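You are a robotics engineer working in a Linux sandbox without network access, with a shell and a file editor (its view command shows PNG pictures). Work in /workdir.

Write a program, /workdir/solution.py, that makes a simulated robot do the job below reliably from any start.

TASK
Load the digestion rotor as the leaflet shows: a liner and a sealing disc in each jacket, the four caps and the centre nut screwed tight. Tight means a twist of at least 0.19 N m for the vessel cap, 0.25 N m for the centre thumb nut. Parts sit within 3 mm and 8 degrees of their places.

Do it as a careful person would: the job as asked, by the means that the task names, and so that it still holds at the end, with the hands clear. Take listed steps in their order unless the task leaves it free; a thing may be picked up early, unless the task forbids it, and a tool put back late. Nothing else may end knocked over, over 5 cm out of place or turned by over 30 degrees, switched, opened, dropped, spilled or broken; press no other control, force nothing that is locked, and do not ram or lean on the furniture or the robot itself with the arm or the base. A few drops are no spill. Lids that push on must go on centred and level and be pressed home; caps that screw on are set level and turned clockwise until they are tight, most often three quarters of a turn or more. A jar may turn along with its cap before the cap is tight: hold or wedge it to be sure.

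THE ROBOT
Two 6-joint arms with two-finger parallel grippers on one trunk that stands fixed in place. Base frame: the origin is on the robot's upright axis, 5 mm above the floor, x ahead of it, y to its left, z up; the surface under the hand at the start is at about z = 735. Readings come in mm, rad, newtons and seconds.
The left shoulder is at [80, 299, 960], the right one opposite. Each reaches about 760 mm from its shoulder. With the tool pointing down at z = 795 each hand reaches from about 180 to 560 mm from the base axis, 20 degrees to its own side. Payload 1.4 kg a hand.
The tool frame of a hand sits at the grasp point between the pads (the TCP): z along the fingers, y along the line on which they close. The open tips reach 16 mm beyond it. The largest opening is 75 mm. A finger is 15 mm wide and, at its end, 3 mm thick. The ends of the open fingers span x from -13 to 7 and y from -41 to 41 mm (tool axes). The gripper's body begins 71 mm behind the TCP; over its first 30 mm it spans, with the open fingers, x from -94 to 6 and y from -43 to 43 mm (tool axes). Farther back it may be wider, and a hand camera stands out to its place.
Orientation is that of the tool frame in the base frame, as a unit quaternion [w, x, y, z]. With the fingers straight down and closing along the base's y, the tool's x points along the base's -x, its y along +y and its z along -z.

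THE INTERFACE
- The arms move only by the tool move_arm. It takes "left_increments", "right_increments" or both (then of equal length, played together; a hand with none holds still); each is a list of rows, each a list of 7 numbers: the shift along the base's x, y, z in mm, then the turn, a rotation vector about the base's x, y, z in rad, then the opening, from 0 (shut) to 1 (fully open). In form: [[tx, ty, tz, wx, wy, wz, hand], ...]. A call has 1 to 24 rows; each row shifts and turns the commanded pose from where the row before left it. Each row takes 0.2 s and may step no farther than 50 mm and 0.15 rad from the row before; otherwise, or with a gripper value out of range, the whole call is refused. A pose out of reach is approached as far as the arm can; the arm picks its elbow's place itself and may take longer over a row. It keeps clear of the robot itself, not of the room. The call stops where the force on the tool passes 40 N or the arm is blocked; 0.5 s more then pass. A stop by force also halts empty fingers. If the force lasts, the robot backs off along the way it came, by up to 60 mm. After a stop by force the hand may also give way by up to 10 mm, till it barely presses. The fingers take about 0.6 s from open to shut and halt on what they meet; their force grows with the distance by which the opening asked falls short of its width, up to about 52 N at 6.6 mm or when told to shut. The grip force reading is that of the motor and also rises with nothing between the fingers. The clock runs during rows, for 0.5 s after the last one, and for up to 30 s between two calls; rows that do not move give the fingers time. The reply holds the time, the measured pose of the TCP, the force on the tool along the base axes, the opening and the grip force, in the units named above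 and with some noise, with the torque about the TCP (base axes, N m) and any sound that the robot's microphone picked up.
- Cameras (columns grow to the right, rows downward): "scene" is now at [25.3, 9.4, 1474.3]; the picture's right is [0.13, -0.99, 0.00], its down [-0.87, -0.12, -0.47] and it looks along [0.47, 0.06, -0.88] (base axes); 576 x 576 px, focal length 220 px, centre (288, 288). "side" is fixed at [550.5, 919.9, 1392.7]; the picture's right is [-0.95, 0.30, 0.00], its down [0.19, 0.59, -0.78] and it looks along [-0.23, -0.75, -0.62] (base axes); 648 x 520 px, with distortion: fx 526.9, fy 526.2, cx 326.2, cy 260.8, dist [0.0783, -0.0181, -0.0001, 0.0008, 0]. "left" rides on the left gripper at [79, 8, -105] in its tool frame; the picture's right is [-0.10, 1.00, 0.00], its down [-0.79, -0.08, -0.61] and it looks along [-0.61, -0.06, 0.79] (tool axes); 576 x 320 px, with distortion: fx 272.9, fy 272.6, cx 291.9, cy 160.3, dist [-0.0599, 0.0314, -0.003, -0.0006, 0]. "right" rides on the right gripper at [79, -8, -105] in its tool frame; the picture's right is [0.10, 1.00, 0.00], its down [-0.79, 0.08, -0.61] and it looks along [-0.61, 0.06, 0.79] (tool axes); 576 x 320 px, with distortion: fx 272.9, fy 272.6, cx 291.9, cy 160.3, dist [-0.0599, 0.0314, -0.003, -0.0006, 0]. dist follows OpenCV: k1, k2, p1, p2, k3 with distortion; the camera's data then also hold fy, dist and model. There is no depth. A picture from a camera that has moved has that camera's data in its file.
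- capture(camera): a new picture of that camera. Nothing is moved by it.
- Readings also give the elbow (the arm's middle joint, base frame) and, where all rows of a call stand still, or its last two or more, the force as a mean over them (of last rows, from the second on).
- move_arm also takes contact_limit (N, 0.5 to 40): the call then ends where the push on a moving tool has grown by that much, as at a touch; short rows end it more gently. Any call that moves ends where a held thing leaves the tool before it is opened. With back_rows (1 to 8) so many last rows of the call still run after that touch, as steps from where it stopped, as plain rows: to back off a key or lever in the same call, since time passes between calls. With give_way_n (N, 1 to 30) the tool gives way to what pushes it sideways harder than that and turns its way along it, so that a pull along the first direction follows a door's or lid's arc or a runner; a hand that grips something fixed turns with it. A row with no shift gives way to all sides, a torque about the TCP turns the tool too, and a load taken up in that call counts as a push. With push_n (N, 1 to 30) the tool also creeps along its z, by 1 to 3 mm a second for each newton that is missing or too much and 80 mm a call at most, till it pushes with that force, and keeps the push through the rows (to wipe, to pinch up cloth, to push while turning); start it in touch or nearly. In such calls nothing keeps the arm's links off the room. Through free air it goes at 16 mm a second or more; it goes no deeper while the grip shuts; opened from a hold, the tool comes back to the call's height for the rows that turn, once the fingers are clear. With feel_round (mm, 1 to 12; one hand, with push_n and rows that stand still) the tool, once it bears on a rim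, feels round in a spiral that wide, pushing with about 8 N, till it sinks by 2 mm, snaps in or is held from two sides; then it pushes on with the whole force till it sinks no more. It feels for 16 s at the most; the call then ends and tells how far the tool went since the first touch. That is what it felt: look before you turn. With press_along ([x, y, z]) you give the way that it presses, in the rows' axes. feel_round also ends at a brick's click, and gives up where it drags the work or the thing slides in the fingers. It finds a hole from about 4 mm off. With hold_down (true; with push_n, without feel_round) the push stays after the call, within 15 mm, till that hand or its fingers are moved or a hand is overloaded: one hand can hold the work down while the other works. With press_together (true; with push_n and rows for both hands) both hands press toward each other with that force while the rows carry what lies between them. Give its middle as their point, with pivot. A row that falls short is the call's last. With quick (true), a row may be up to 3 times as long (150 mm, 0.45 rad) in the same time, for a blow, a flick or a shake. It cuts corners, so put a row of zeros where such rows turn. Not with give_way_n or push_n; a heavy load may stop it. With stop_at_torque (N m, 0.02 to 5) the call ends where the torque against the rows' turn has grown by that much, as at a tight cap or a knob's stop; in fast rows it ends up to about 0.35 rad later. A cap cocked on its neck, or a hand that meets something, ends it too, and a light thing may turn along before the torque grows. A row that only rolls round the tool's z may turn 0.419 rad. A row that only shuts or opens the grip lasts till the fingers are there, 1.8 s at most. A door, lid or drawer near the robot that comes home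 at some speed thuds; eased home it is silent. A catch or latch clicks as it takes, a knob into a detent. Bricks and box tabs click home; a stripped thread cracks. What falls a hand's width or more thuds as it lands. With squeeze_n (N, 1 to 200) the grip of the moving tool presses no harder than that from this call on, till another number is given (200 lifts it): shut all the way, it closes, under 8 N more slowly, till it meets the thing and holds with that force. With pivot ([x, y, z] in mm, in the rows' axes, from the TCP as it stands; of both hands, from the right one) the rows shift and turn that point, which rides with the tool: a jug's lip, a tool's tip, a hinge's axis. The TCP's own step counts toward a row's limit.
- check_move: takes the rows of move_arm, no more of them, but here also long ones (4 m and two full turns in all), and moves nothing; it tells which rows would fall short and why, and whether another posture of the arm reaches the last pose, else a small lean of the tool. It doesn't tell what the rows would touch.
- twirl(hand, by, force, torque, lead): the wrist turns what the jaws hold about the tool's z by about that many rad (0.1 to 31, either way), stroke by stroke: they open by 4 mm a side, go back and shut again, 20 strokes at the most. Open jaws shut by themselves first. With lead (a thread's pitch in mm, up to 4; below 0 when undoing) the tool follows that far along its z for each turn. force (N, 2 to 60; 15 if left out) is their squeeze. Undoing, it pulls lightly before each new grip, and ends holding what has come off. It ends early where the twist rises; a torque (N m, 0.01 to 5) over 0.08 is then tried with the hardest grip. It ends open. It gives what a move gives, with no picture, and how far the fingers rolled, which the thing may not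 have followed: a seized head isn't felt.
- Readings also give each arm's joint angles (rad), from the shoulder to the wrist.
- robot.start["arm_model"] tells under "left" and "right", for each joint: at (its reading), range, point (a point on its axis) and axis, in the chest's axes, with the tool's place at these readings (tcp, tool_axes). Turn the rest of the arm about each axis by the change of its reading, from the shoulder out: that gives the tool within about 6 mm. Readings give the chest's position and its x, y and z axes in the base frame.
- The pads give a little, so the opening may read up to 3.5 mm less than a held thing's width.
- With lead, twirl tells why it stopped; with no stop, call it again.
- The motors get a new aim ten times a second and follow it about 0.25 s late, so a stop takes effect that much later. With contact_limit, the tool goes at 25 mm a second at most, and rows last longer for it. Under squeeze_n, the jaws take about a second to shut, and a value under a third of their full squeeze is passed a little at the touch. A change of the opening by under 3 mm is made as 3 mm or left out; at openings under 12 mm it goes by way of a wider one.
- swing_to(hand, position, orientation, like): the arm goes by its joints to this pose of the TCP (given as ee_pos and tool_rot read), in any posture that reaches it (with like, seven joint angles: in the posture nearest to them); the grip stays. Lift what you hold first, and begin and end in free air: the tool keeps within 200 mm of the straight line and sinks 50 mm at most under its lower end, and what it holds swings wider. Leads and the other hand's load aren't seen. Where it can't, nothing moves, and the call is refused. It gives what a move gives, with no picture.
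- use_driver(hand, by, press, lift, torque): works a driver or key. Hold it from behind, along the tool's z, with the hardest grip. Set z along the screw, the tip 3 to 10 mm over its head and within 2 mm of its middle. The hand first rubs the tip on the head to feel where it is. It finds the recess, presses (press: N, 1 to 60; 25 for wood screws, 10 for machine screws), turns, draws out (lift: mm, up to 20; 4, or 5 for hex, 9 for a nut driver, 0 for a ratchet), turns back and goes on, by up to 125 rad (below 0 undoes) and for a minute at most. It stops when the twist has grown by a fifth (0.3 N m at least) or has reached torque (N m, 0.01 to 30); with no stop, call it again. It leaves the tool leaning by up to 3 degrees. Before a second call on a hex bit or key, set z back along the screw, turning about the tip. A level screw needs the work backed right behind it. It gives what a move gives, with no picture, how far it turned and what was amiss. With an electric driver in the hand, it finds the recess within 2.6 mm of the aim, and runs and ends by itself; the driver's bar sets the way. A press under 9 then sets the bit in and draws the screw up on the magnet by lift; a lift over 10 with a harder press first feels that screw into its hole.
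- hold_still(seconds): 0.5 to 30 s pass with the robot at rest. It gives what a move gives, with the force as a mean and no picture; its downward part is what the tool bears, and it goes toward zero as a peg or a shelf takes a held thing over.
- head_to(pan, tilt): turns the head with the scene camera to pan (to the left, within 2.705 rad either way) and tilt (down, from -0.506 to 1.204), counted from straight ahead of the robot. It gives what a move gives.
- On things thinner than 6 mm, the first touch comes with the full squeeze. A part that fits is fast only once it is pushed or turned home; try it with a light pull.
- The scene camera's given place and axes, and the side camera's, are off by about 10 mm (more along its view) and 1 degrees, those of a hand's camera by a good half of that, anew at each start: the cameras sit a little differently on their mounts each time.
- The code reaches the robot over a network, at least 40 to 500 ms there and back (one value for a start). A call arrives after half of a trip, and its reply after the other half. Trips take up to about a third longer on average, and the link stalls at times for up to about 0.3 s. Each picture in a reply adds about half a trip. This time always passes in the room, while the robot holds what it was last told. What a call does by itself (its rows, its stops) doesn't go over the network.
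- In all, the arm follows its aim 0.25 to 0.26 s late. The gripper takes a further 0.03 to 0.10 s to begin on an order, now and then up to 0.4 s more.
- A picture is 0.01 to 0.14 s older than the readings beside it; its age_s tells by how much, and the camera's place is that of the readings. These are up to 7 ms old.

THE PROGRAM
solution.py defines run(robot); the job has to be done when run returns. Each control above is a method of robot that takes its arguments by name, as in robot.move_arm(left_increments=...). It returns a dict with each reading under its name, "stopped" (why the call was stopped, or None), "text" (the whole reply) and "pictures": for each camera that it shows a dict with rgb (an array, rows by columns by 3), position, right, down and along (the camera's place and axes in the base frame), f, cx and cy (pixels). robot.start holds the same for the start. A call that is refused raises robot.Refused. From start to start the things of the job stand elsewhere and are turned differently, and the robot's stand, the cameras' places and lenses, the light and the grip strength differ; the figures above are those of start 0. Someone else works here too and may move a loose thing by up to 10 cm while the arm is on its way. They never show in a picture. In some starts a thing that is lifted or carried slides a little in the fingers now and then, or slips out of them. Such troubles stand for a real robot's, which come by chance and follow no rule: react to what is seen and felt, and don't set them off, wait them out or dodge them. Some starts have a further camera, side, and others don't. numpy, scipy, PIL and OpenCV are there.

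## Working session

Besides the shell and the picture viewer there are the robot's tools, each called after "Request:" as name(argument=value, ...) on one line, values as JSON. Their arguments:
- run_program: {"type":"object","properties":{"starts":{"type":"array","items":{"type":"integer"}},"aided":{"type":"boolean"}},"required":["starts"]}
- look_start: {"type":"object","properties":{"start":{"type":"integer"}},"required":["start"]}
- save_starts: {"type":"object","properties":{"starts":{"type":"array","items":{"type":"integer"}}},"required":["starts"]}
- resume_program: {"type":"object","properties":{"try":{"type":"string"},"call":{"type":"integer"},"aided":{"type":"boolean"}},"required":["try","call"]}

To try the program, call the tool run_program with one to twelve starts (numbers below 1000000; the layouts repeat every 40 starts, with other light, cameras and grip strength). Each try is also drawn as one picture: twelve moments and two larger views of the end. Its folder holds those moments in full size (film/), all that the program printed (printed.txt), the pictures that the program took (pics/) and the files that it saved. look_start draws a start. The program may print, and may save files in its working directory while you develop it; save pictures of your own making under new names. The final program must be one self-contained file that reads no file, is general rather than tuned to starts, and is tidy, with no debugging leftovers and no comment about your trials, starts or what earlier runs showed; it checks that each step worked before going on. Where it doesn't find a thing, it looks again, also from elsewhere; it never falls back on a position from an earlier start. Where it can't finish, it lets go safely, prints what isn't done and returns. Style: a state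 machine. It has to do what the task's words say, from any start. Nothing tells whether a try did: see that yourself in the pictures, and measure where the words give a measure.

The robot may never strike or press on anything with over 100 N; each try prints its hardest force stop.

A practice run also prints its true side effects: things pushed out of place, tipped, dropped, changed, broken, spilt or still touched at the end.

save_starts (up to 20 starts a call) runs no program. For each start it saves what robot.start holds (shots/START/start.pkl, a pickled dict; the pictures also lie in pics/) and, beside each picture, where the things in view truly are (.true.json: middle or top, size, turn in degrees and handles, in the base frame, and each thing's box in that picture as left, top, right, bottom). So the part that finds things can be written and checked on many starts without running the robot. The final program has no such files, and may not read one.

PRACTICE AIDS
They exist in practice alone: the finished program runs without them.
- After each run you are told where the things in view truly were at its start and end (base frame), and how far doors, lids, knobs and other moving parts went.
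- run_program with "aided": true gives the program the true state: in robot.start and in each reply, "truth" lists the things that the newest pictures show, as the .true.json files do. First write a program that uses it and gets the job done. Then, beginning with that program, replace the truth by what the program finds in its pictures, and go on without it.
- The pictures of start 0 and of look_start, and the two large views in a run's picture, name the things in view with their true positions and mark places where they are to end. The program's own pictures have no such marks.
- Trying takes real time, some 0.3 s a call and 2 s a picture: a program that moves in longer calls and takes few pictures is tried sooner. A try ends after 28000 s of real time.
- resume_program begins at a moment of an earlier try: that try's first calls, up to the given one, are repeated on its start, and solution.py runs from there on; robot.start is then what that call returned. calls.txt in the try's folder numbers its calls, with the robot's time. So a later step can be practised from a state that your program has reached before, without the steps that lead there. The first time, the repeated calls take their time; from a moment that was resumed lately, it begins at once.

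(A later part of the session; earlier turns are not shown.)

```bash
cd /workdir && cat src/60_plan.py src/70_arm.py
```

```text
# ---------------------------------------------------------------- keeping clear

class Clutter:
    """Whatever else stands on the bench, as far as a view from the head shows it."""
    STEP, CORNER, SHAPE = 8.0, np.array([60.0, -960.0, 0.0]), (120, 240, 44)

    def __init__(self, world, view):
        self.bench = world.bench
        smooth = cv2.GaussianBlur(view.rgb, (0, 0), 1.0) + 6
        light, warmth = smooth[..., 1], np.log(smooth[..., 0] / smooth[..., 2])
        known = view.mask_of(world.located(), 10)
        other = ((light < 78) | (light > 172) | (abs(warmth + 0.19) > 0.17)) & (known < 0.5)
        floor = (light > 150) & (warmth < 0.04)
        heights = np.arange(self.SHAPE[2]) * self.STEP
        cells = self.CORNER + self.bench.p + self.STEP * grid(*map(np.arange, self.SHAPE[:2]), [0])
        standing = np.flatnonzero(view.sample(other.astype(np.float32), view.project(cells)) > 0.5)
        pixels = view.project(cells[standing, None] + heights[:, None] * up(1))
        filled = np.where(heights < 100, view.sample(other.astype(np.float32), pixels, 1.0),
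                          view.sample((other & ~floor).astype(np.float32), pixels, 1.0)) > 0.5
        solid = np.zeros((len(cells), len(heights)), bool)
        solid[standing] = (np.cumsum(~filled, 1) <= heights / 60) & filled
        solid = ndimage.binary_opening(solid.reshape(self.SHAPE), np.ones((2, 2, 1)))
        self.field = self.STEP * (ndimage.distance_transform_edt(~solid) - ndimage.distance_transform_edt(solid))

    def distances(self, points):
        cells = np.clip(np.rint((points - self.bench.p - self.CORNER) / self.STEP), 0, np.array(self.SHAPE) - 1)
        return self.field[tuple(cells.astype(int).T)]


class Obstacles:
    """The things as upright columns, with the bench, the robot's chest plate and the clutter."""

    def __init__(self, world, without=()):
        self.bench_z, self.clutter = world.bench.p[2], world.clutter
        columns = [(0, 0, 60, 1500)]
        for thing in world.located():
            if thing in without or isinstance(thing.parent, Tool):
                continue
            (p, R), kind = thing.pose(), thing.kind
            if kind in (ROTOR, SHIELD):
                columns += [(*(p + R @ solid.at)[:2], solid.radius, p[2] + solid.top) for solid in kind.solids]
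            else:
                shares = (0.5,) if abs(R[2, 2]) > 0.98 else (0.2, 0.5, 0.8)
                top = thing.centre()[2] + abs(R[2, 2]) * kind.height / 2 + norm(R[:2, 2]) * kind.radius
                columns += [(*(p + R[:, 2] * kind.height * share)[:2], kind.radius, top) for share in shares]
        self.columns = np.array(columns, float)

    def clearance(self, points):
        """Distance from the nearest of the points to the nearest thing, up to 60 mm."""
        low, high = points.min(0), points.max(0)
        x, y, radius, top = self.columns.T
        near = (np.hypot(x - np.clip(x, low[0], high[0]), y - np.clip(y, low[1], high[1])) < radius + 60) & (top + 60 > low[2])
        least = 60.0
        if low[0] < CHEST_PLATE[1][0] + 60:
            least = min(least, np.maximum(CHEST_PLATE[0] - points, points - CHEST_PLATE[1]).max(1).min())
        if near.any():
            points = points[points[:, 2] < top[near].max() + 60]
            beside = np.hypot(points[:, :1] - x[near], points[:, 1:2] - y[near]) - radius[near]
            above = points[:, 2:] - top[near]
            least = min(least, np.where((beside > 0) & (above > 0), np.hypot(beside, above), np.maximum(beside, above)).min())
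        return float(least)

    def room(self, points):
        """Distances to the things, the bench and the clutter."""
        return np.array([self.clearance(points), points[:, 2].min() - self.bench_z,
                         self.clutter.distances(points).min() if self.clutter else 60.0])


def carried_points(part):
    """Points on a held part, in the tool frame."""
    rims = [circle(solid.radius, z, 24 if solid.radius > 40 else 10) for solid in part.kind.solids
            for z in np.linspace(solid.bottom, solid.top, 2 + int((solid.top - solid.bottom) / 15))]
    rims += [circle(radius, 0, 16) for radius in np.arange(12, part.kind.radius - 15, 16)]
    return np.vstack(rims) @ part.R.T + part.p


def between(a, b, shift, turn):
    """Joint angles from a to b, without a, in steps that move the TCP no more than this."""
    poses = [forward(q) for q in np.linspace(a, b, 7)]
    pace = max(max(norm(p1 - p0) / shift, norm(rotv(R1 @ R0.T)) / turn) for (p0, R0), (p1, R1) in zip(poses, poses[1:]))
    count = max(1, math.ceil(max(6 * pace, abs(b - a).max() / (2 * turn))))
    return list(np.linspace(a, b, count + 1)[1:])


def route(tool, goal, shape, obstacles):
    """Corners, in joint angles, of a way to the goal that keeps the hand and its load clear."""
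    start, margin = tool.q, np.array([30.0, 30.0, 20.0])

    def place(q):
        p, R = tool.pose_at(q)
        return shape @ R.T + p

    def raised(q, height):
        p, R = tool.pose_at(q)
        rise = max(0.0, obstacles.bench_z + height - p[2])
        straight = tool.solve(p + up(rise), R)
        if joint_margin(straight) > 0.05 and abs(straight - q).max() < 0.8:
            return straight
        return q - np.eye(6)[1] * rise / max(300.0, apart(p, ARM_BASE[tool.side]))

    ends = [(place(q), obstacles.room(place(q))) for q in (start, goal)]

    def shortfall(corners, enough):
        worst = 0.0
        for a, b in zip([start] + corners, corners):
            for q in between(a, b, 14, 0.12):
                points = place(q)
                needed = np.min([margin] + [room - 3 + 0.15 * norm(points[0] - end[0]) for end, room in ends], 0)
                worst = max(worst, ((needed - obstacles.room(points)) * [1, 1, 0.4]).max())
                if worst >= enough:
                    return worst
        return worst

    ways = [[goal]] + [[raised(start, height), raised(goal, height), goal] for height in range(110, 400, 35)]
    chance = np.random.default_rng(0)
    for height in np.tile([180, 240, 300], 8):
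        a, b = raised(start, height), raised(goal, height)
        detour = (a + b) / 2 + [0, -0.2, 0.2, 0, 0, 0] + chance.normal(0, 0.2, 6)
        ways.append([a, np.clip(detour, JOINT_LOW + 0.1, JOINT_HIGH - 0.1), b, goal])
    best, least = None, math.inf
    for corners in ways:
        lacking = shortfall(corners, least)
        if lacking < least:
            best, least = corners, lacking
        if least < 3:
            break
    return best


# ---------------------------------------------------------------- choosing grasps

YAW_STEP = PI / 24
YAWS = np.arange(48) * YAW_STEP
TILTS = np.arange(0.0, 1.15, 0.1)
HOVER = 42.0
SIGHT_LINE = np.linspace([79, 0, -105], [12, 0, 5], 10)

# The hand, tilt and yaw to take a part by, and its seat or else a spot on the bench.
# laying: the tool's axes at that spot, if the part cannot be stood upright there.
Plan = namedtuple('Plan', 'cost part side tilt yaw seat spot laying', defaults=(None, None, None))


def pick_gap(kind):
    return kind.width + 20


def release_gap(kind):
    return kind.width + 10


def grip_place(part):
    """The point of a part that is to come between the fingertips."""
    (p, R), kind = part.pose(), part.kind
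    return p + R[:, 2] * (kind.grip if R[2, 2] > -0.7 else max(kind.body.bottom + 2, kind.height / 2))


def posture_cost(tool, p, R, shape, obstacles, rise):
    """How awkward it is to come straight down by the rise to this pose; infinite if it cannot be done."""
    q = tool.solve(p, R)
    if joint_margin(q) < 0.03:
        return math.inf
    margin = min(joint_margin(q), joint_margin(tool.solve(p + up(rise), R)))
    if margin < 0.03:
        return math.inf
    points = shape @ R.T + p
    things, bench, clutter = obstacles.room(points)
    least = min(things, points[shape[:, 2] < -30, 2].min() - obstacles.bench_z)
    if least < 2.5 or bench < -1:
        return math.inf
    blind = obstacles.clearance(SIGHT_LINE @ R.T + p) < 6
    return (max(0, 16 - least) / 5) ** 2 + min(12, (max(0, 16 - clutter) / 8) ** 2) + 2 * blind + \
        (max(0, 0.25 - margin) / 0.12) ** 2 + 0.5 * q[4] ** 4 + 0.15 * q[5] ** 2


def posture_costs(world, point, gap, obstacles, rise, tilts=TILTS, yaws=YAWS):
    """The cost of having a point between the fingertips, by hand, tilt and yaw."""
    costs, shape = np.full((2, len(tilts), len(yaws)), math.inf), hand_points(gap)
    for s, t, y in np.ndindex(costs.shape):
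        offset = point - ARM_BASE[SIDES[s]]
        if norm(offset[:2]) < 560 + 290 * abs(tilts[t]) and abs(wrap(yaws[y] - bearing(offset))) < 2.6:
            R = tool_axes(yaws[y], tilts[t])
            costs[s, t, y] = posture_cost(world.tools[SIDES[s]], point - R @ GRIP_POINT, R, shape, obstacles, rise)
    return costs


def best_pair(taking, putting, turn=None):
    """Cheapest hand, tilt and yaw to take a part by; turn is what it must be turned by, up to sixths of a turn."""
    if turn is None:
        later = putting.min(2, keepdims=True)
    else:
        first, sixth = math.floor(turn / YAW_STEP), len(YAWS) // 6
        putting = np.maximum(putting, np.roll(putting, -1, 2))
        later = np.min([np.roll(putting, -first - sixth * k, 2) for k in range(6)], 0)
    total = taking + later + 4 * (TILTS[:, None] - 0.4) ** 2
    s, t, y = np.unravel_index(total.argmin(), total.shape)
    return total.min(), SIDES[s], TILTS[t], YAWS[y]


def free_spots(world, part, count):
    """A few places of the bench, well apart and best first, where the part may be set down."""
    spots = grid(np.arange(250, 560, 15), np.arange(-480, 481, 15), [world.bench.p[2]])
    x, y, radius, _ = Obstacles(world, [part]).columns.T
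    space = np.minimum((np.hypot(spots[:, :1] - x, spots[:, 1:2] - y) - radius).min(1), world.clutter.distances(spots))
    space = space - part.kind.radius
    merit = np.where(space > 25, np.minimum(space, 70) - 0.1 * np.hypot(spots[:, 0] - 350, spots[:, 1]), -math.inf)
    chosen = []
    while len(chosen) < count and merit.max() > -math.inf:
        chosen.append(spots[merit.argmax()])
        merit[norm(spots - chosen[-1]) < 90] = -math.inf
    return chosen


def bench_costs(world, part, point, tilts=TILTS, yaws=YAWS):
    return posture_costs(world, point, pick_gap(part.kind), Obstacles(world, [part]), HOVER, tilts, yaws)


def plan_righting(world, part):
    """How to set a fallen part down a quarter turn nearer to upright, or else so that this can be done next."""
    kind, axis, quarter = part.kind, part.pose()[1][:, 2], 16
    tilts, yaws, lying = np.arange(-11, 14) * PI / 2 / quarter, YAWS[::2], axis[2] > -0.7
    first_yaws = bearing(axis) + np.array([0, PI]) if lying else yaws
    taking = bench_costs(world, part, grip_place(part), tilts, first_yaws)
    plans = [Plan(math.inf, part, None, 0, 0)]
    for spot in free_spots(world, part, 5):
        flat = bench_costs(world, part, spot + up(kind.radius), tilts, yaws)
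        standing = bench_costs(world, part, spot + up(kind.grip), tilts, yaws).min(2)
        standing = np.pad(standing, ((0, 0), (quarter, quarter)), constant_values=math.inf)
        raised = standing[:, 2 * quarter:], standing[:, :-2 * quarter]
        onward = [(flat + costs[..., None]).min((0, 1)) for costs in raised]
        onward = [np.minimum(onward[way], np.roll(onward[1 - way], len(yaws) // 2)) for way in (0, 1)]
        for s, t, y in np.argwhere(taking < math.inf):
            plan = Plan(taking[s, t, y], part, SIDES[s], tilts[t], first_yaws[y], None, spot)
            if lying:
                plans.append(plan._replace(cost=plan.cost + raised[y][s, t]))
            for end, way in [(t, y)] if lying else [(t + quarter, 0), (t - quarter, 1)]:
                if 0 <= end < len(tilts):
                    costs = flat[s, end] + onward[way]
                    plans.append(plan._replace(cost=plan.cost + costs.min() + 4, laying=tool_axes(yaws[costs.argmin()], tilts[end])))
    return min(plans, key=lambda plan: plan.cost)


def longest_run(flags):
    """First index and length of the longest run of true flags round a circle."""
    best, length = (0, 0), 0
    for index, flag in enumerate(np.tile(flags, 2)):
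        length = length + 1 if flag else 0
        if length > best[1]:
            best = (index - length + 1, length)
    return best


def best_stroke(costs, side):
    """The hand, the tilt and the range of yaws with which to turn something about the vertical."""
    choices = []
    for limit in (7, 15, 40):
        for s, t in np.ndindex(costs.shape[:2]):
            first, count = longest_run(costs[s, t] < limit)
            if count > 2:
                cost = 60 / (count - 1) + 0.4 * np.roll(costs[s, t], -first)[:count].mean() + 0.5 * (SIDES[s] != side) + limit
                choices.append((cost, SIDES[s], TILTS[t], first * YAW_STEP, (first + count - 1) * YAW_STEP))
    if not choices:
        raise Stopped('there is no room to turn the hand')
    return min(choices)[1:]


def viewing_angles(world, sides, target, skew):
    """A hand and its joint angles to look at a point, past the fingertips, from a safe distance."""
    obstacles, sight, shape = Obstacles(world), np.array([-0.36, 0.0, 0.93]), hand_points(FULL_GAP)
    choices = grid(range(len(sides)), np.arange(-4, 5) * 0.4, np.arange(-2, 4) * 0.2 + 0.1, (270, 320, 380))
    costs = abs(choices - [0, skew, 0.3, 270]) @ [0.7, 1, 1.5, 0.006]
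    for index, turn, tilt, distance in choices[np.argsort(costs)]:
        side = sides[int(index)]
        R = tool_axes(bearing(target - ARM_BASE[side]) + turn, tilt)
        p = target - R @ (distance * sight + world.cameras[side].p)
        q = world.tools[side].solve(p, R)
        if joint_margin(q) > 0.08 and (obstacles.room(shape @ R.T + p) > [45, 120, 30]).all() and \
                obstacles.clearance(target - np.linspace(110, distance, 8)[:, None] * (R @ sight)) > 0:
            return side, q
    return None, None


# ---------------------------------------------------------------- moving

class Stopped(Exception):
    """A move ended early."""


class Arm:
    """Moves one arm along joint angles, aiming ahead of each joint by what its friction holds back."""

    def __init__(self, robot, world, side):
        self.robot, self.world, self.side, self.tool = robot, world, side, world.tools[side]
        self.given_mount = world.cameras[side].mean()
        self.rest = np.array([0.9 if side == 'left' else -0.9, -0.1, 1.6, 1.3, 0.0, 0.0])
        self.command, self.aim = self.tool.q, self.tool.q
        self.friction = np.array([4, 13, 7, 7, 8, 5.5]) * 1e-3
        self.command_doubt = np.full(6, 0.005 ** 2)
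        self.gap = FULL_GAP
        self.reply = robot.start

    def held(self):
        return next((part for part in self.world.parts if part.parent is self.tool), None)

    def read(self, q):
        self.tool.move(q, np.tanh((self.command - q) / 0.002))

    def send(self, commands, gap=None, **options):
        """Aim the motors at joint angles, a row each or more where a step is long; then move the fingers."""
        pace = 3 if options.get('quick') else 1
        steps = [(q, self.gap) for a, b in zip([self.command] + commands, commands)
                 for q in between(a, b, 46 * pace, 0.14 * pace)]
        steps += [] if gap is None else [(commands[-1], gap)]
        for first in range(0, len(steps), 24):
            rows, (p0, R0) = [], forward(self.command)
            for command, self.gap in steps[first:first + 24]:
                p, R = forward(command)
                rows.append([round(float(value), 6) for value in (*(p - p0), *rotv(R @ R0.T), self.gap / FULL_GAP)])
                p0, R0 = p, R
            self.reply = self.robot.move_arm(**{self.side + '_increments': rows}, **options)
            q, stopped = read_angles(self.side, self.reply), self.reply['stopped']
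            self.command, self.tool.gap = q if stopped else command, self.reply[self.side + '_finger_gap']
            self.read(q)
            if stopped:
                self.aim, self.command_doubt = q, np.full(6, 0.012 ** 2)
                raise Stopped(stopped)

    def follow(self, path, free=True, **options):
        """Go through the joint angles. In free air, learn from where the joints come to rest."""
        path = np.array(path)
        self.aim = path[-1]
        path = np.where(abs(path - self.tool.q).max(0) < 0.002, self.tool.q, path)
        commands, heading, last = [], np.zeros(6), self.tool.q
        for q in path:
            moved = abs(q - last) > 0.0015
            heading, last = np.where(moved, np.sign(q - last), heading), np.where(moved, q, last)
            commands.append(q + self.friction * heading)
        speed = abs(np.diff([self.tool.q, *path], axis=0)[-2:]).max(0)
        self.send(commands, **options)
        if free:
            error = np.clip(self.aim - self.tool.q, -0.025, 0.025) * abs(heading)
            noise = 0.003 ** 2 + (0.08 * speed) ** 2
            doubt = self.command_doubt + 0.0005 ** 2
            self.friction = np.clip(self.friction + 0.0008 ** 2 / (doubt + noise) * error * heading, 0.001, 0.03)
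            self.command = self.command - doubt / (doubt + noise) * error
            self.command_doubt = np.where(heading, doubt * noise / (doubt + noise), doubt)

    def travel(self, goal):
        """Go to joint angles through free air."""
        held = self.held()
        shape = hand_points(max(self.gap, self.tool.gap))[::2]
        shape = np.vstack([shape, carried_points(held)]) if held else shape
        path = [self.tool.q]
        for corner in route(self.tool, goal, shape, Obstacles(self.world)):
            path += between(path[-1], corner, 34, 0.11)
        self.follow(path[1:-1] + [(path[-2] + 3 * goal) / 4, goal])

    def reach(self, p, R):
        goal = self.tool.solve(p, R)
        if joint_margin(goal) <= 0:
            raise Stopped('the pose is out of reach')
        self.travel(goal)

    def glide(self, *legs, free=True):
        """Go along straight lines; each leg is a place, its axes and the length of a row."""
        path, (p0, R0) = [], self.tool.pose_at(self.aim)
        for p, R, step in legs:
            turn = rotv(R @ R0.T)
            count = max(1, math.ceil(max(norm(p - p0), 150 * norm(turn)) / step))
            path += [self.tool.solve(p0 + (p - p0) * k / count, rotm(turn * k / count) @ R0) for k in range(1, count + 1)]
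            p0, R0 = p, R
        path = [q for q in path if joint_margin(q) > 0]
        if path:
            self.follow(self.allow_for_play(path), free)

    def allow_for_play(self, path):
        """The readings at which the joints, coming from where they are, are truly on the path."""
        slack = self.tool.errors[2]
        ahead = np.array(path) - self.tool.q - slack * self.tool.play
        return path - slack * np.where(abs(ahead) > 0.002, np.sign(ahead), self.tool.play)

    def rise(self, height, step=12.0):
        p, R = self.tool.pose()
        self.aim = self.tool.q + self.tool.errors[2] * self.tool.play
        self.glide((p + up(min(height, 10)), R, 5), (p + up(height), R, step))

    def off_by(self, p, R, point):
        """How far a point of the tool frame is from where this pose would put it; height counts for less."""
        at, axes = self.tool.pose()
        return norm((at + axes @ point - p - R @ point) * [1, 1, 0.5])

    def settle(self, p, R, point, tolerance):
        for _ in range(2):
            if self.off_by(p, R, point) > tolerance:
                self.glide((p, R, 5))

    def grip(self, gap):
        """Move the fingers, with the motors aimed where the joints are."""
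        self.send([self.tool.q], gap)

    def park(self):
        if abs(self.tool.q - self.rest).max() > 0.1:
            self.travel(self.rest)

    def look(self):
        picture = self.robot.capture(camera=self.side)['pictures'][self.side]
        eye, axes = picture_pose(picture)
        R = axes @ self.given_mount[1].T
        q = inverse(eye - R @ self.given_mount[0] - ARM_BASE[self.side], R)
        if q is not None and abs(q - self.tool.q).max() < 0.05:
            self.read(q)
        return self.world.observe(self.side, picture)
```

```bash
cd /workdir && cat src/80_job.py
```

```text
# ---------------------------------------------------------------- the job

# A place for one part: the thing that takes it, and the foot of the seated part in that thing's frame.
Seat = namedtuple('Seat', 'kind base foot')
Thread = namedtuple('Thread', 'pitch length torque')
THREADS = {CAP.name: Thread(2.5, 7.5, 0.19), NUT.name: Thread(1.25, 7.6, 0.25)}


class Job:
    """The state machine: each state is a method that returns the next state."""

    def __init__(self, robot):
        self.robot, self.world = robot, World(robot.start)
        self.arms = {side: Arm(robot, self.world, side) for side in SIDES}
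        self.arm = self.arms['left']
        self.plan = None
        self.tight = set()
        self.found = 0              # how many things the last search left located
        self.setbacks = Counter()   # by part and state
        self.failed = []            # plans that did not work

    def run(self):
        state = self.survey
        while state:
            try:
                state = state()
            except (Stopped, self.robot.Refused) as trouble:
                print('A move did not go through:', trouble)
                state = self.recover if self.may_retry(None, 'move', 40) else self.report

    # ---- looking

    def use(self, side):
        if side != self.arm.side:
            self.arm.park()
        self.arm = self.arms[side]
        return self.arm

    def glance(self):
        return self.world.observe('scene', self.robot.capture(camera='scene')['pictures']['scene'])

    def overview(self):
        for arm in self.arms.values():
            arm.park()
        return self.glance()

    def look_at(self, target, skew=0.0, sides=None):
        sides = sides or sorted(SIDES, key=lambda side: side != self.arm.side)
        side, q = viewing_angles(self.world, sides, target, skew)
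        if side is None:
            return None
        arm = self.use(side)
        arm.gap = FULL_GAP
        arm.travel(q)
        return arm.look()

    def dismiss(self, part):
        self.world.dismissed += [] if part.certain else [(part.kind, part.centre())]
        part.parent = None

    def find_in(self, view):
        """Find missing parts in a view, and look more closely at those that may be something else."""
        if view is None:
            return
        self.world.find_missing(view)
        for part in self.world.parts:
            for skew in (0, 0.8):
                if part.parent is self.world.bench and not part.certain:
                    self.look_at(part.centre(), skew)
            if part.parent is self.world.bench and not part.certain:
                self.dismiss(part)

    # ---- planning

    def may_retry(self, part, step, limit):
        self.setbacks[part, step] += 1
        return self.setbacks[part, step] <= limit

    def failures(self, part):
        return [plan for plan in self.failed if plan.part is part]

    def taking_costs(self, part):
        costs = bench_costs(self.world, part, grip_place(part))
        for plan in self.failures(part):
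            likeness = np.exp(-(wrap(YAWS - plan.yaw) / 0.5) ** 2 - ((TILTS[:, None] - plan.tilt) / 0.3) ** 2)
            costs[SIDES.index(plan.side)] += 2 * likeness
            costs += 1
        return costs

    def seated(self, kind, base=None):
        return [part for part in self.world.parts
                if part.kind is kind and isinstance(part.parent, Thing) and base in (None, part.parent)]

    def open_seats(self, kind):
        rotor = self.world.rotor
        if kind is JACKET:
            return [Seat(kind, rotor, socket + up(kind.seat)) for socket in SOCKETS
                    if all(apart(socket, jacket.p) > 20 for jacket in self.seated(JACKET))]
        bases, floor = ([rotor], 0) if kind.count == 1 else (self.seated(JACKET), JACKET.seat)
        return [Seat(kind, base, up(kind.seat - floor)) for base in bases if not self.seated(kind, base)]

    def around(self, kind, base):
        """The obstacles for a hand that works on a part of this kind: all but the stack that the part is on."""
        if base is self.world.rotor:
            return Obstacles(self.world, [] if kind is JACKET else [base] + self.seated(kind))
        return Obstacles(self.world, [base] + [part for part in self.world.parts if part.parent is base])

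    @staticmethod
    def place_of(seat):
        p, R = seat.base.pose()
        mouth = p + R @ (seat.foot + up(seat.kind.entry - seat.kind.seat))
        return mouth - up(seat.kind.entry - seat.kind.seat)

    def make_plan(self, parts, seats):
        """The cheapest way to bring one of the upright parts to one of the seats, if need be by way of the bench."""
        world, kind = self.world, parts[0].kind
        taking = [self.taking_costs(part) for part in parts]
        putting = [posture_costs(world, self.place_of(seat) + up(kind.grip), release_gap(kind),
                                 self.around(kind, seat.base), kind.entry - kind.seat + 22) for seat in seats]
        plans = []
        for part, take in zip(parts, taking):
            turn = bearing(world.rotor.R[:, 0]) - bearing(part.R[:, 0]) if part.flats_known else None
            for seat, put in zip(seats, putting):
                cost, side, tilt, yaw = best_pair(take, put, turn)
                plans.append(Plan(cost + (side != self.arm.side), part, side, tilt, yaw, seat))
        if min(plan.cost for plan in plans) > 8:
            part, take = min(zip(parts, taking), key=lambda pair: pair[1].min())
            for spot in free_spots(world, part, 5):
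                relay = bench_costs(world, part, spot + up(kind.grip))
                cost, side, tilt, yaw = best_pair(take, relay)
                onward = min(best_pair(relay, put)[0] for put in putting)
                plans.append(Plan(cost + onward + 4, part, side, tilt, yaw, None, spot))
        return min(plans, key=lambda plan: plan.cost)

    def holding_pose(self, foot, yaw):
        """The pose of the tool, at this yaw, that holds its part upright with the foot there."""
        part = self.arm.held()
        R = tool_axes(0, math.atan2(-part.R[0, 2], -part.R[2, 2]))
        swing = np.cross(R @ part.R[:, 2], up(1))
        R = rz(yaw) @ rotm(unit(swing) * lean(R @ part.R)) @ R
        return foot - R @ part.p, R

    def matching_yaw(self, yaw):
        """The nearest yaw of the tool at which a held jacket's flats match the sockets'."""
        part = self.arm.held()
        if part.kind is not JACKET or not self.plan.seat:
            return yaw
        flats = self.holding_pose(np.zeros(3), yaw)[1] @ part.R[:, 0]
        return yaw + wrap(bearing(self.world.rotor.R[:, 0]) - bearing(flats), PI / 3)

    def best_holding_yaw(self, foot, obstacles, rise):
        shape = hand_points(release_gap(self.arm.held().kind))
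        yaws = {round(wrap(self.matching_yaw(yaw)), 4) for yaw in YAWS}
        cost, yaw = min((posture_cost(self.arm.tool, *self.holding_pose(foot, yaw), shape, obstacles, rise), yaw)
                        for yaw in yaws)
        return yaw if cost < math.inf else None

    def over_seat(self, height):
        """The pose that holds the part over its seat; after two misses the aim is varied."""
        misses = self.setbacks[self.plan.part, 'insert']
        shift, twist = (rz(2.4 * misses) @ [1.4, 0, 0], 0.04 * misses * (-1) ** misses) if misses > 1 else (0, 0)
        return self.holding_pose(self.place_of(self.plan.seat) + up(height) + shift, self.matching_yaw(self.plan.yaw) + twist)

    def height_over_seat(self):
        return self.plan.part.pose()[0][2] - self.place_of(self.plan.seat)[2]

    def touched_rotor(self, hard=1.0):
        self.world.rotor.loosen(hard * np.array([.5, .5, 0, 0, 0, .01]))

    def misfit(self, foot):
        """Look at the part just let go: how far it is from sitting level with its foot there. None if it is gone."""
        world, part, base = self.world, self.plan.part, self.plan.seat.base
        R, misfit = rz(bearing(part.pose_in(base)[1][:, 0])), 0.0
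        part.parent = None
        view = self.arm.look()
        if world.find_seated(view, part, base, foot, R):
            misfit = max(abs(part.p[2] - foot[2]), 22 * lean(part.R))
        if misfit < 2.4:
            part.put(base, foot, R, [.3, .3, .1, 0, 0, .02] if base is world.rotor else np.zeros(6))
        return misfit if part.seen_in is view or not world.gone(view, part) else None

    def abandon(self):
        """Note that the plan did not work, and get the hand free for another."""
        self.failed.append(self.plan)
        if self.arm.held():
            self.plan.part.flats_known = False
            return self.set_down
        self.arm.rise(HOVER)
        return self.choose

    # ---- states

    def survey(self):
        """Find everything from above, then learn each arm's errors by looking at the rotor."""
        world = self.world
        for side in SIDES:
            world.fit_fingers(world.view(side, self.robot.start['pictures'][side]))
        view = self.overview()
        world.find_missing(view)
        world.clutter = Clutter(world, view)
        if world.rotor.parent is None:
            return self.finish
        for side in ('right', 'left'):
            for skew in (0.8, -0.8):
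                self.look_at(world.rotor.pose()[0] + up(30), skew, [side])
        return self.search

    def search(self):
        """Look for what is missing: from the head, then from the hands, beginning where it was last known."""
        world = self.world
        if world.missing() or not all(part.certain for part in world.located()):
            for _ in range(3):
                dismissed = len(world.dismissed)
                self.find_in(self.overview())
                if len(world.dismissed) == dismissed:
                    break
        spots = list(grid((200, 340, 480, 620), np.arange(-630, 631, 180), [world.bench.p[2] + 15]))
        spot = self.plan.part.centre() if self.plan else np.array([200.0, 450.0, 0.0])
        while spots and world.missing():
            spot = spots.pop(int(np.argmin([apart(other, spot) + 2 * other[0] * (not self.plan) for other in spots])))
            self.find_in(self.look_at(spot))
        self.found = len(world.located())
        return self.choose

    def choose(self):
        """Take the leaflet's next step."""
        world = self.world
        self.glance()
        if len(world.located()) < self.found:
            return self.search
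        kind = next((kind for kind in LEAFLET_ORDER if self.open_seats(kind)), None)
        parts = [part for part in world.loose(kind) if len(self.failures(part)) < 10]
        parts = [part for part in parts if part.p[2] > 14 and part.upright()] or parts
        upright = [part for part in parts if part.upright()]
        plans = [self.make_plan(upright, self.open_seats(kind))] if upright else []
        if not plans or plans[0].cost == math.inf:
            plans = [plan_righting(world, part) for part in parts if part not in upright]
        plans = [plan for plan in plans if plan.cost < math.inf]
        if not plans:
            return self.finish
        self.plan = plan = min(plans, key=lambda plan: plan.cost)
        return self.inspect if kind is JACKET and plan.seat and not plan.part.flats_known else self.approach

    def inspect(self):
        """See how the jacket's foot is turned, and plan the grasp accordingly."""
        jacket = self.plan.part
        for skew in (0, 0.9, -0.9):
            if jacket.parent and not jacket.flats_known:
                view = self.look_at(jacket.pose()[0] + up(20), skew, [self.plan.side])
                if view and jacket.seen_in is view:
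                    self.world.find_flats(view, jacket)
        jacket.flats_known = True
        if jacket.parent:
            self.plan = self.make_plan([jacket], self.open_seats(JACKET))
        return self.approach if jacket.parent and self.plan.cost < math.inf else self.choose

    def approach(self):
        """Bring the open hand over the part and look at it closely."""
        plan, part = self.plan, self.plan.part
        arm = self.use(plan.side)
        expected, R = grip_place(part), tool_axes(plan.yaw, plan.tilt)
        arm.gap = pick_gap(part.kind)
        arm.reach(expected + up(HOVER) - R @ GRIP_POINT, R)
        part.loosen([2, 2, 0, 0, 0, 0])
        view = arm.look()
        if part.seen_in is view and apart(grip_place(part), expected) < 12:
            return self.grasp
        self.failed.append(plan)
        if part.seen_in is not view:
            self.dismiss(part)
            self.world.find_missing(view)
        return self.choose

    def grasp(self):
        """Lower the fingers round the part, shut them, check the width between them, and lift."""
        arm, part, kind = self.arm, self.plan.part, self.plan.part.kind
        expected, R = grip_place(part), tool_axes(self.plan.yaw, self.plan.tilt)
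        arm.glide((expected + up(24) - R @ GRIP_POINT, R, 10), (expected - R @ GRIP_POINT, R, 6))
        view = arm.look()
        part.parent = self.world.bench      # from so low down, something else may hide it
        if arm.off_by(grip_place(part) - R @ GRIP_POINT, R, GRIP_POINT) > 10:
            return self.abandon()
        if kind is JACKET and part.seen_in is view:
            self.world.find_flats(view, part)
        arm.settle(grip_place(part) - R @ GRIP_POINT, R, GRIP_POINT, 1.8)
        arm.grip(0)
        if abs(arm.tool.gap - kind.width) > 4:
            arm.grip(pick_gap(kind))
            return self.abandon()
        p, axes = part.pose_in(arm.tool)
        p[1] -= (p + axes[:, 2] * kind.grip)[1]
        part.put(arm.tool, p, axes, [1, .4, 1, .012, .015, .02], GRIP_POINT)
        arm.rise(40)
        self.setbacks[part, 'insert'] = 0
        return self.carry if self.plan.seat else self.set_down

    def set_down(self):
        """Put the held part on a free spot, to take it again in a better way."""
        world, arm, part, laying = self.world, self.arm, self.arm.held(), self.plan.laying
        spots = ([] if self.plan.spot is None else [self.plan.spot]) + free_spots(world, part, 12)
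        self.plan = self.plan._replace(seat=None)
        for spot in spots:
            yaw = self.best_holding_yaw(spot, Obstacles(world), HOVER)
            if yaw is not None or laying is not None:
                break
        else:
            spot, laying = part.centre(), arm.tool.pose()[1]

        def pose(height):
            place = np.r_[spot[:2], world.bench.p[2] + height]
            if laying is None:
                return self.holding_pose(place, yaw)
            points = carried_points(part) @ laying.T
            return place - np.r_[points[:, :2].mean(0), points[:, 2].min()], laying

        arm.reach(*pose(30))
        arm.look()
        arm.glide((*pose(8), 10), (*pose(-2), 3), free=False)
        p, R = part.pose_in(world.bench)
        arm.grip(pick_gap(part.kind))
        if laying is None:
            p, R = p * [1, 1, 0], rz(bearing(R[:, 0]))
        part.put(world.bench, p, R, [3, 3, .2, .003, .003, .1])
        arm.rise(HOVER)
        arm.look()
        return self.choose

    def carry(self):
        arm, seat, kind = self.arm, self.plan.seat, self.plan.part.kind
        rise = kind.entry - kind.seat + 22
        yaw = self.best_holding_yaw(self.place_of(seat), self.around(kind, seat.base), rise)
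        if yaw is None:
            return self.set_down
        self.plan = self.plan._replace(yaw=yaw)
        arm.reach(*self.over_seat(rise))
        return self.align

    def align(self):
        """Look at the held part and its seat together, and bring the one just over the other."""
        arm, part = self.arm, self.plan.part
        height = part.kind.entry - part.kind.seat + 5
        for count in range(4):
            view = arm.look()
            if part.seen_in is not view and not self.world.find_held(view, part):
                return self.abandon()
            if arm.off_by(*self.over_seat(self.height_over_seat()), np.array([0, 0, -100])) > 20:
                return self.carry if self.may_retry(part, 'align', 8) else self.abandon()
            if count and arm.off_by(*self.over_seat(height), part.p) < 1.3:
                break
            arm.settle(*self.over_seat(height), part.p, 1.3)
        return self.insert

    def insert(self):
        """Lower the part into its seat; if it does not go in, lift it and aim again."""
        arm, part = self.arm, self.plan.part
        entry = part.kind.entry - part.kind.seat
        arm.glide((*self.over_seat(max(-4, entry - 11)), 2.5), free=False)
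        if entry > 8 and self.height_over_seat() < entry - 4.5:
            arm.glide((*self.over_seat(-3), 6), free=False)
        self.touched_rotor()
        if self.height_over_seat() < min(0.6 * entry, 7):
            return self.release
        arm.rise(entry + 9 - self.height_over_seat(), 6)
        return self.align if self.may_retry(part, 'insert', 6) else self.abandon()

    def release(self):
        """Let go, and check that the part sits in its seat."""
        arm, part = self.arm, self.plan.part
        arm.grip(release_gap(part.kind))
        part.put(self.world.bench, *part.pose_in(self.world.bench), np.zeros(6))
        arm.rise(30)
        misfit = self.misfit(self.plan.seat.foot)
        if misfit is not None and misfit < 2.4:
            return self.screw if part.kind.name in THREADS else self.choose
        return self.take_back(misfit)

    def take_back(self, misfit):
        """Count a part that does not sit in its seat as loose, or as lost."""
        part, bench = self.plan.part, self.world.bench
        part.put(bench, *part.pose_in(bench), [2, 2, 2, .05, .05, .05])
        if misfit is None:
            self.dismiss(part)
        self.failed.append(self.plan)
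        return self.choose

    def screw(self):
        """Turn a cap or the nut clockwise, stroke by stroke, until it is tight."""
        part, seat, kind = self.plan.part, self.plan.seat, self.plan.part.kind
        thread = THREADS[kind.name]
        lowest = self.place_of(seat) + up(kind.grip - thread.length)
        costs = posture_costs(self.world, lowest, release_gap(kind), self.around(kind, seat.base), 35)
        side, tilt, low, high = best_stroke(costs, self.arm.side)
        arm, full, turned, stops = self.use(side), 2 * PI * thread.length / thread.pitch, 0.0, 0
        print('stroke', arm.side, tilt, low, high)

        def pose(yaw, rise=0.0):
            R = tool_axes(yaw, tilt)
            return grip_place(part) + up(rise - 1) - R @ GRIP_POINT, R

        def arc(start, end, step, rise=0.0):
            yaws = np.linspace(start, end, math.ceil(abs(end - start) / step + 1e-6) + 1)[1:]
            return [arm.tool.solve(*pose(yaw, rise)) for yaw in yaws]

        def yaw_now():
            return (low + high) / 2 + wrap(tool_yaw(arm.tool.pose()[1]) - (low + high) / 2)

        arm.gap = release_gap(kind)
        arm.reach(*pose((low + high) / 2, 28))
        arm.look()
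        arm.glide((*pose((low + high) / 2), 6))
        while stops < 2 and turned < full + 8:
            start = (low + high) / 2 if stops else high
            arm.follow(arc(yaw_now(), start, 0.3), quick=True)
            self.touched_rotor(1 + 4 * stops)
            arm.look()
            arm.settle(*pose(start), GRIP_POINT, 2.5)
            arm.grip(0)
            slow_from = start if stops else min(start, max(low, start + turned - full + 1))
            path = (arc(start, slow_from, 0.22, -1.5) if slow_from < start else []) + \
                (arc(slow_from, low, 0.04, -1.5) if slow_from > low else [])
            try:
                arm.follow(path, free=False, quick=slow_from < start, stop_at_torque=thread.torque + 0.05)
                stops = 0
            except Stopped:
                stops = stops + 1 if start - yaw_now() < 0.3 else 1
            turned += start - yaw_now()
            print('turned %.2f of %.2f stops %d' % (turned, full, stops))
            part.p = seat.foot - up(thread.length * min(1.0, turned / full))
            arm.grip(release_gap(kind))
        arm.rise(30)
        self.touched_rotor(5)
        misfit = self.misfit(seat.foot - up(thread.length))
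        if stops < 2 or misfit is None or misfit > 2.4:
            return self.finish
        self.tight.add(part)
        return self.choose

    def recover(self):
        """After a move has ended early, back away and find out how things stand."""
        arm, part = self.arm, self.arm.held()
        if part and arm.tool.gap > part.kind.width - 6:
            arm.rise(40)
            return self.carry if self.plan.seat else self.set_down
        if part:
            part.put(None, *part.pose(), np.zeros(6))
        arm.grip(FULL_GAP - 15)
        arm.rise(40)
        return self.choose

    def finish(self):
        """Put down what is held and take the hands away."""
        if self.arm.held():
            self.set_down()
        for arm in self.arms.values():
            arm.park()
        return self.report

    def report(self):
        undone = ['%d x %s not in place' % (kind.count - len(self.seated(kind)), kind.name)
                  for kind in LEAFLET_ORDER if len(self.seated(kind)) < kind.count]
        undone += ['a %s not tight' % part.kind.name for part in self.seated(CAP) + self.seated(NUT) if part not in self.tight]
        print('Not done: ' + ', '.join(undone) if undone else 'The rotor is loaded; the caps and the nut are tight.')


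def run(robot):
    Job(robot).run()
```

```bash
cd /workdir && cat dev/hook.py dev/ed.py dev/sm.py dev/lg.sh; wc dev/dbg.py
```

```text
# ================= development hooks (not part of the final program)
import sys, os, time, pickle, traceback, types
np.set_printoptions(precision=1, suppress=True, linewidth=220)
_G = types.SimpleNamespace(**globals())
class Spy:
    def __init__(s, r, n=0): s.r, s.start, s.Refused, s.n, s.t, s.truth, s.job = r, r.start, r.Refused, n, 0, None, None
    def __getattr__(s, name):
        def call(**kw):
            s.n += 1; d = getattr(s.r, name)(**kw); s.t = d.get('time_s', s.t)
            if name == 'capture': s.truth = d.get('truth')
            else:
                k = 'left' if 'left_increments' in kw else 'right'; rows = kw.get(k + '_increments', [])
                a = s.job.arms[k]; q = read_angles(k, d)
                with open('moves.pkl', 'ab') as f: pickle.dump((s.n, s.t, k, kw, {x: d[x] for x in d if x.startswith(k) or x == 'stopped'}, a.aim, q), f)
                print('     #%d %s %s n%d t%.0f' % (s.n, name[:4], k[0], len(rows), s.t), 'p', np.array(d[k + '_ee_pos']), 'e', forward(q)[0] - forward(a.aim)[0], np.rint((q - a.aim) * 1e3).astype(int), 'F', np.rint(d[k + '_force']).astype(int), 'Tz', d[k + '_wrist_torque'][2], 'gap', d[k + '_finger_gap'], *['%s=%s' % i for i in kw.items() if 'incr' not in i[0]])
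                for ln in d['text'].split('\n'):
                    if not ln.startswith(('time_s', 'left_', 'right_', 'chest', 'head', 'left joints', 'right joints')): print('   |', ln[:260])
            return d
        return call
def _short(t): return t.kind.name.split()[-1][0]
_fails = []
def _hook(spy):
    conf, fm = World.confirm, World.find_missing
    def confirm(W, v, t):
        r = conf(W, v, t)
        if r is False: _fails.append(t)
        return r
    def find_missing(W, v):
        before = W.located(); t0 = time.process_time(); fm(W, v)
        print('      found', *['%s%s s%.2f lean%.0f' % (t.kind.name, t.p.round(), t.support, np.degrees(lean(t.R))) for t in W.located() if t not in before], 'missing', [k.name for k in W.missing()], 'cpu%.1f' % (time.process_time() - t0))
        cv2.imwrite('v%04d.jpg' % spy.n, overlay(_G, W, v, 1.5)[..., ::-1])
    World.confirm, World.find_missing = confirm, find_missing
    fs, ff, fh = World.find_seated, World.find_flats, World.find_held
    def find_seated(W, v, t, base, foot, R):
        r = fs(W, v, t, base, foot, R); print('      SEATED', t.kind.name.split()[-1], r, *(t.p - foot).round(1), 'lean %.1f' % np.degrees(lean(t.R)), 'sup %.2f' % t.support)
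        cv2.imwrite('v%04d.jpg' % spy.n, overlay(_G, W, v, 1.5)[..., ::-1]); return r
    def find_flats(W, v, t):
        ff(W, v, t); c = [u for u in spy.truth or [] if u['name'] == 'pressure jacket' and norm(u['centre'] - t.centre()) < 30]
        print('      FLATS', t.flats_known, '%.2f' % v.mm_per_pixel(t.centre()), *['%.1f' % wrap(u['yaw'] - np.degrees(bearing(t.pose()[1][:, 0])), 60) for u in c])
    def find_held(W, v, t):
        r = fh(W, v, t); print('      FINDHELD', r, t.support); return r
    World.find_seated, World.find_flats, World.find_held = find_seated, find_flats, find_held
    obs = World.observe
    def observe(W, name, picture, *a, **k):
        t0 = time.process_time()
        if SNAP: _save(spy, 'o%04d' % spy.n, (name, picture, a, k, spy.truth))
        before = W.located(); _fails.clear(); v = obs(W, name, picture, *a, **k)
        print('   #%d look %s cpu%.1f' % (spy.n, name, time.process_time() - t0), 'bench %.1f' % W.bench.p[2], 'rotor', W.rotor.p[:2], '%.3f' % bearing(W.rotor.R[:, 0]),
              *['%s%d' % (_short(t), 100 * t.support) for t in W.located() if t.seen_in is v], *['!%s%s' % (_short(t), t.p[:2].round()) for t in _fails], *['GONE %s' % _short(t) for t in before if not t.parent])
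        for t in W.parts:
            if isinstance(t.parent, Tool): print('      held', t.p + t.R[:, 2] * t.kind.grip - GRIP_POINT, 'lean %.1f' % np.degrees(lean(t.pose()[1])), 'sup %.2f' % t.support)
        part = spy.job.plan and spy.job.plan.part
        if spy.truth and part and part.parent:
            c = [t for t in spy.truth if NAMES.get(t['name']) == part.kind.name and norm(t['centre'] - part.centre()) < 30]
            if c: print('      truth', c[0]['centre'], c[0]['centre'] - part.centre(), 'yaw', c[0]['yaw'], '%.1f' % wrap(c[0]['yaw'] - np.degrees(bearing(part.pose()[1][:, 0])), 60), 'tilt', c[0]['tilt'])
            seat = spy.job.plan.seat
            if c and seat and isinstance(part.parent, Tool):
                ref = [u['centre'] - b.centre() for b in spy.job.seated(JACKET) for u in spy.truth if u['name'] == 'pressure jacket' and norm(u['centre'] - b.centre()) < 25 and seat.base in (b, W.rotor)]
                if ref: print('      REL', part.kind.name.split()[-1], *((c[0]['centre'] - part.centre() - np.mean(ref, 0)) @ rz(spy.job.plan.yaw)).round(1), '%.1f' % spy.job.plan.tilt)
        cv2.imwrite('v%04d.jpg' % spy.n, overlay(_G, W, v, 1.5)[..., ::-1])
        return v
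    World.observe = observe
def _save(spy, name, extra):
    class P(pickle.Pickler):
        def persistent_id(s, o):
            if o is spy: return 'robot'
            if isinstance(o, View): return 'view'
            if isinstance(o, Clutter):
                if not hasattr(o, 'saved'): o.saved = True; np.save('clutter.npy', o.field.astype(np.int16))
                return 'clutter'
            if isinstance(o, Kind): return 'kind:' + o.name
            if isinstance(o, type) and globals().get(o.__name__) is o and o.__module__ == __name__: return 'class:' + o.__name__
    with open('snaps.pkl', 'ab') as f:
        import io; b = io.BytesIO(); j = spy.job
        for a in j.arms.values(): a.reply = {k: v for k, v in a.reply.items() if k != 'pictures'}
        P(b).dump((j, extra)); pickle.dump((name, b.getvalue()), f)
def _load(folder, name, spy):
    import io
    class U(pickle.Unpickler):
        def persistent_load(s, k):
            if k == 'robot': return spy
            if k == 'view': return 'old view'
            if k == 'clutter':
                c = Clutter.__new__(Clutter); c.field = np.load(folder + '/clutter.npy').astype(float); return c
            if k.startswith('kind:'): return next(x for x in LEAFLET_ORDER + (ROTOR,) if x.name == k[5:])
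            return globals()[k[6:]]
    with open(folder + '/snaps.pkl', 'rb') as f:
        while True:
            n, b = pickle.load(f)
            if n == name: break
    j, extra = U(io.BytesIO(b)).load()
    if j.world.clutter: j.world.clutter.bench = j.world.bench
    return j, extra
class _Quit(BaseException): pass
def run(robot):
    out = sys.stdout; sys.stdout = open('out.txt', 'w', buffering=1); T0 = time.time()
    spy = Spy(robot); _hook(spy); first = None
    if RESUME:
        spy.n = RESUME[1]; job, first = _load('/workdir/runs/' + RESUME[0], 's%04d' % RESUME[1], spy)
        fresh = Job.__new__(Job)
    else: job = Job(spy)
    spy.job = job; depth = [0]; counts = {}
    def wrap_state(name):
        f = getattr(Job, name)
        def g(self):
            p = self.plan; counts[name] = counts.get(name, 0) + 1
            print('== #%d t%.0f w%.0f' % (spy.n, spy.t, time.time() - T0), name, *(() if not p or name == 'choose' else (p.part.kind.name, self.world.parts.index(p.part), p.part.pose()[0], p.side, 'cost %.1f tilt %.2f yaw %.2f' % (p.cost, p.tilt, wrap(p.yaw)), p.spot if p.spot is not None else '')))
            _save(spy, 's%04d' % spy.n, name)
            if eval(UNTIL): raise _Quit
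            return f(self)
        g.__name__ = name; setattr(Job, name, g)
    names = list(Job.__dict__); 
    for name in names[names.index('survey'):]:
        if callable(Job.__dict__[name]) and Job.__dict__[name].__code__.co_argcount == 1 and name != 'abandon': wrap_state(name)
    if first: Job.survey = getattr(Job, RESUME[2] if len(RESUME) > 2 else first)
    try: job.run()
    except _Quit: print('quit')
    except Exception: traceback.print_exc(file=sys.stdout); print(traceback.format_exc()[-400:], file=out)
    print('t%.0f w%.0f n%d' % (spy.t, time.time() - T0, spy.n), [len(job.seated(k)) for k in LEAFLET_ORDER], len(job.tight), *['%s%d' % (k[:6], v) for k, v in counts.items()], file=out)
    print('friction', [a.friction * 1e3 for a in job.arms.values()], 'errors', *[t.errors * 1e3 for t in job.world.tools.values()], sep='\n')
    sys.stdout = out
import glob
def sub(old,new,count=1):
    hits=[f for f in glob.glob('/workdir/src/*.py') if old in open(f).read()]
    assert len(hits)==1,(len(hits),old[:80])
    s=open(hits[0]).read(); assert count==0 or s.count(old)==count,(s.count(old),old[:80])
    open(hits[0],'w').write(s.replace(old,new))
def block(start,end,new):
    hits=[f for f in glob.glob('/workdir/src/*.py') if start in open(f).read()]
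    assert len(hits)==1,(len(hits),start)
    s=open(hits[0]).read(); assert s.count(start)==1,start
    a=s.index(start); b=s.index(end,a+len(start)) if end else len(s)
    open(hits[0],'w').write(s[:a]+new+s[b:])
import sys,re,glob
for f in sorted(glob.glob('/workdir/runs/%s/out.txt'%sys.argv[1])):
    out=[]; last=None
    for l in open(f):
        w=l.split()
        if l.startswith('=='):
            s=w[4]; k=w[6] if len(w)>6 and w[5] in('sealing','centre') else w[5] if len(w)>5 else ''
            if s=='approach': out.append(' %s%s:'%(k[0].upper(),w[1][1:]))
            else: out.append({'grasp':'g','carry':'c','align':'a','insert':'i','release':'r','screw':'S','choose':'','inspect':'','set_down':'[down]','search':' SEARCH'+w[1][1:],'recover':'[REC%s]'%w[1][1:]}.get(s,' '+s))
        elif l.startswith('turned'): last=w
        elif l.startswith(('A move','Not done','Traceback')): out.append(' <%s>'%l.strip()[:90].replace('A move did not go through: ',''))
        elif w[:1]==['FINDHELD']: out.append('(H%s)'%w[1][0])
        elif w[:1]==['SEATED']:
            if last: out.append('(%s)'%last[1]); last=None
            if w[2]!='True' or abs(float(w[5]))>1.7 or float(w[7])>4: out.append('(%s z%s l%s)'%(w[2][0],w[5],w[7]))
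    s=''.join(out)
    if len(sys.argv)<3: s=re.sub(r' ([A-Z])\d+:gcair(?= )',r' \1',s)
    print(f.split('/')[-2],s)
#!/bin/bash
# lg.sh run from to [grep -v pattern]
awk -v a=$2 -v b=$3 '{ if (match($0,/#[0-9]+/)) n=substr($0,RSTART+1,RLENGTH-1)+0; if (n>=a && n<=b) print }' /workdir/runs/$1/out.txt | grep -Ev "${4:-^$}" | tr -s ' ' | sed -e 's/\[ /[/g; s/ cpu[0-9.]*//; s/ bench [0-9.]*//' | cut -c1-${W:-190}
  19   84 1293 dev/dbg.py
```

```bash
cd /workdir && cat dev/x1.py; ls runs | tail -8; grep -h "out of reach" runs/02*/out.txt | head -3; ls dev
```

```text
def search(self):
    W=self.world; g=np.random.default_rng(int(W.bench.p[2]*100))
    for side in SIDES:
        arm=self.use(side); n=0; arm.gap=60
        while n<28:
            r=g.uniform(260,700); b=g.uniform(-1.0,.4)*(1 if side=='left' else -1)
            p=ARM_BASE[side]*[1,1,0]+[r*math.cos(b),r*math.sin(b),W.bench.p[2]+g.uniform(60,200)]
            R=tool_axes(b+g.normal(0,.5),g.uniform(.2,1))
            O=Obstacles(W); sh=hand_points(60)
            if posture_cost(arm.tool,p,R,sh,O,45)>2 or (O.room(sh@R.T+p)<[30,35,35]).any(): continue
            n+=1
            arm.reach(p+up(42),R); arm.glide((p+up(24),R,10),(p,R,6))
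            for k in range(5): arm.glide((p+g.normal(0,2,3)*(k%2),R,5))
            arm.rise(40)
    return self.finish
Job.search=search
019_start7
020_start0
020_start11
020_start22
020_start7
021_start1
021_start2
021_start7
   | right hand out of reach, approached as far as the arm can: row 1 (row 1: the arm is stretched; short by 10.0 mm and 0.035 rad)
   | right hand out of reach, approached as far as the arm can: row 1 (row 1: the arm is stretched; short by 4.0 mm and 0.105 rad)
   | right hand out of reach, approached as far as the arm can: row 1 (row 1: the arm is stretched; short by 19.0 mm and 0.035 rad)
__pycache__
ba0.pkl
base.py
cal0.pkl
cam.py
coll.py
dbg.py
e1.py
e12.py
e15.py
e2.py
ed.py
fit1.py
fit2.py
fit3.py
fit4.py
g1.py
g2.py
g3.py
h0.py
hook.py
hooked.py
lay.pkl
lg.sh
m1.py
m2.py
m3.py
mkcal.py
rp.py
shapes.pkl
sm.py
sol.py
t1.py
t2.py
t3.py
t4.py
t5.py
t6.py
t7.py
t8.py
u1.py
u2.py
u3.py
u4.py
u5.py
u6.py
u7.py
u8.py
vis0.py
w1.py
x1.py
xl.py
```

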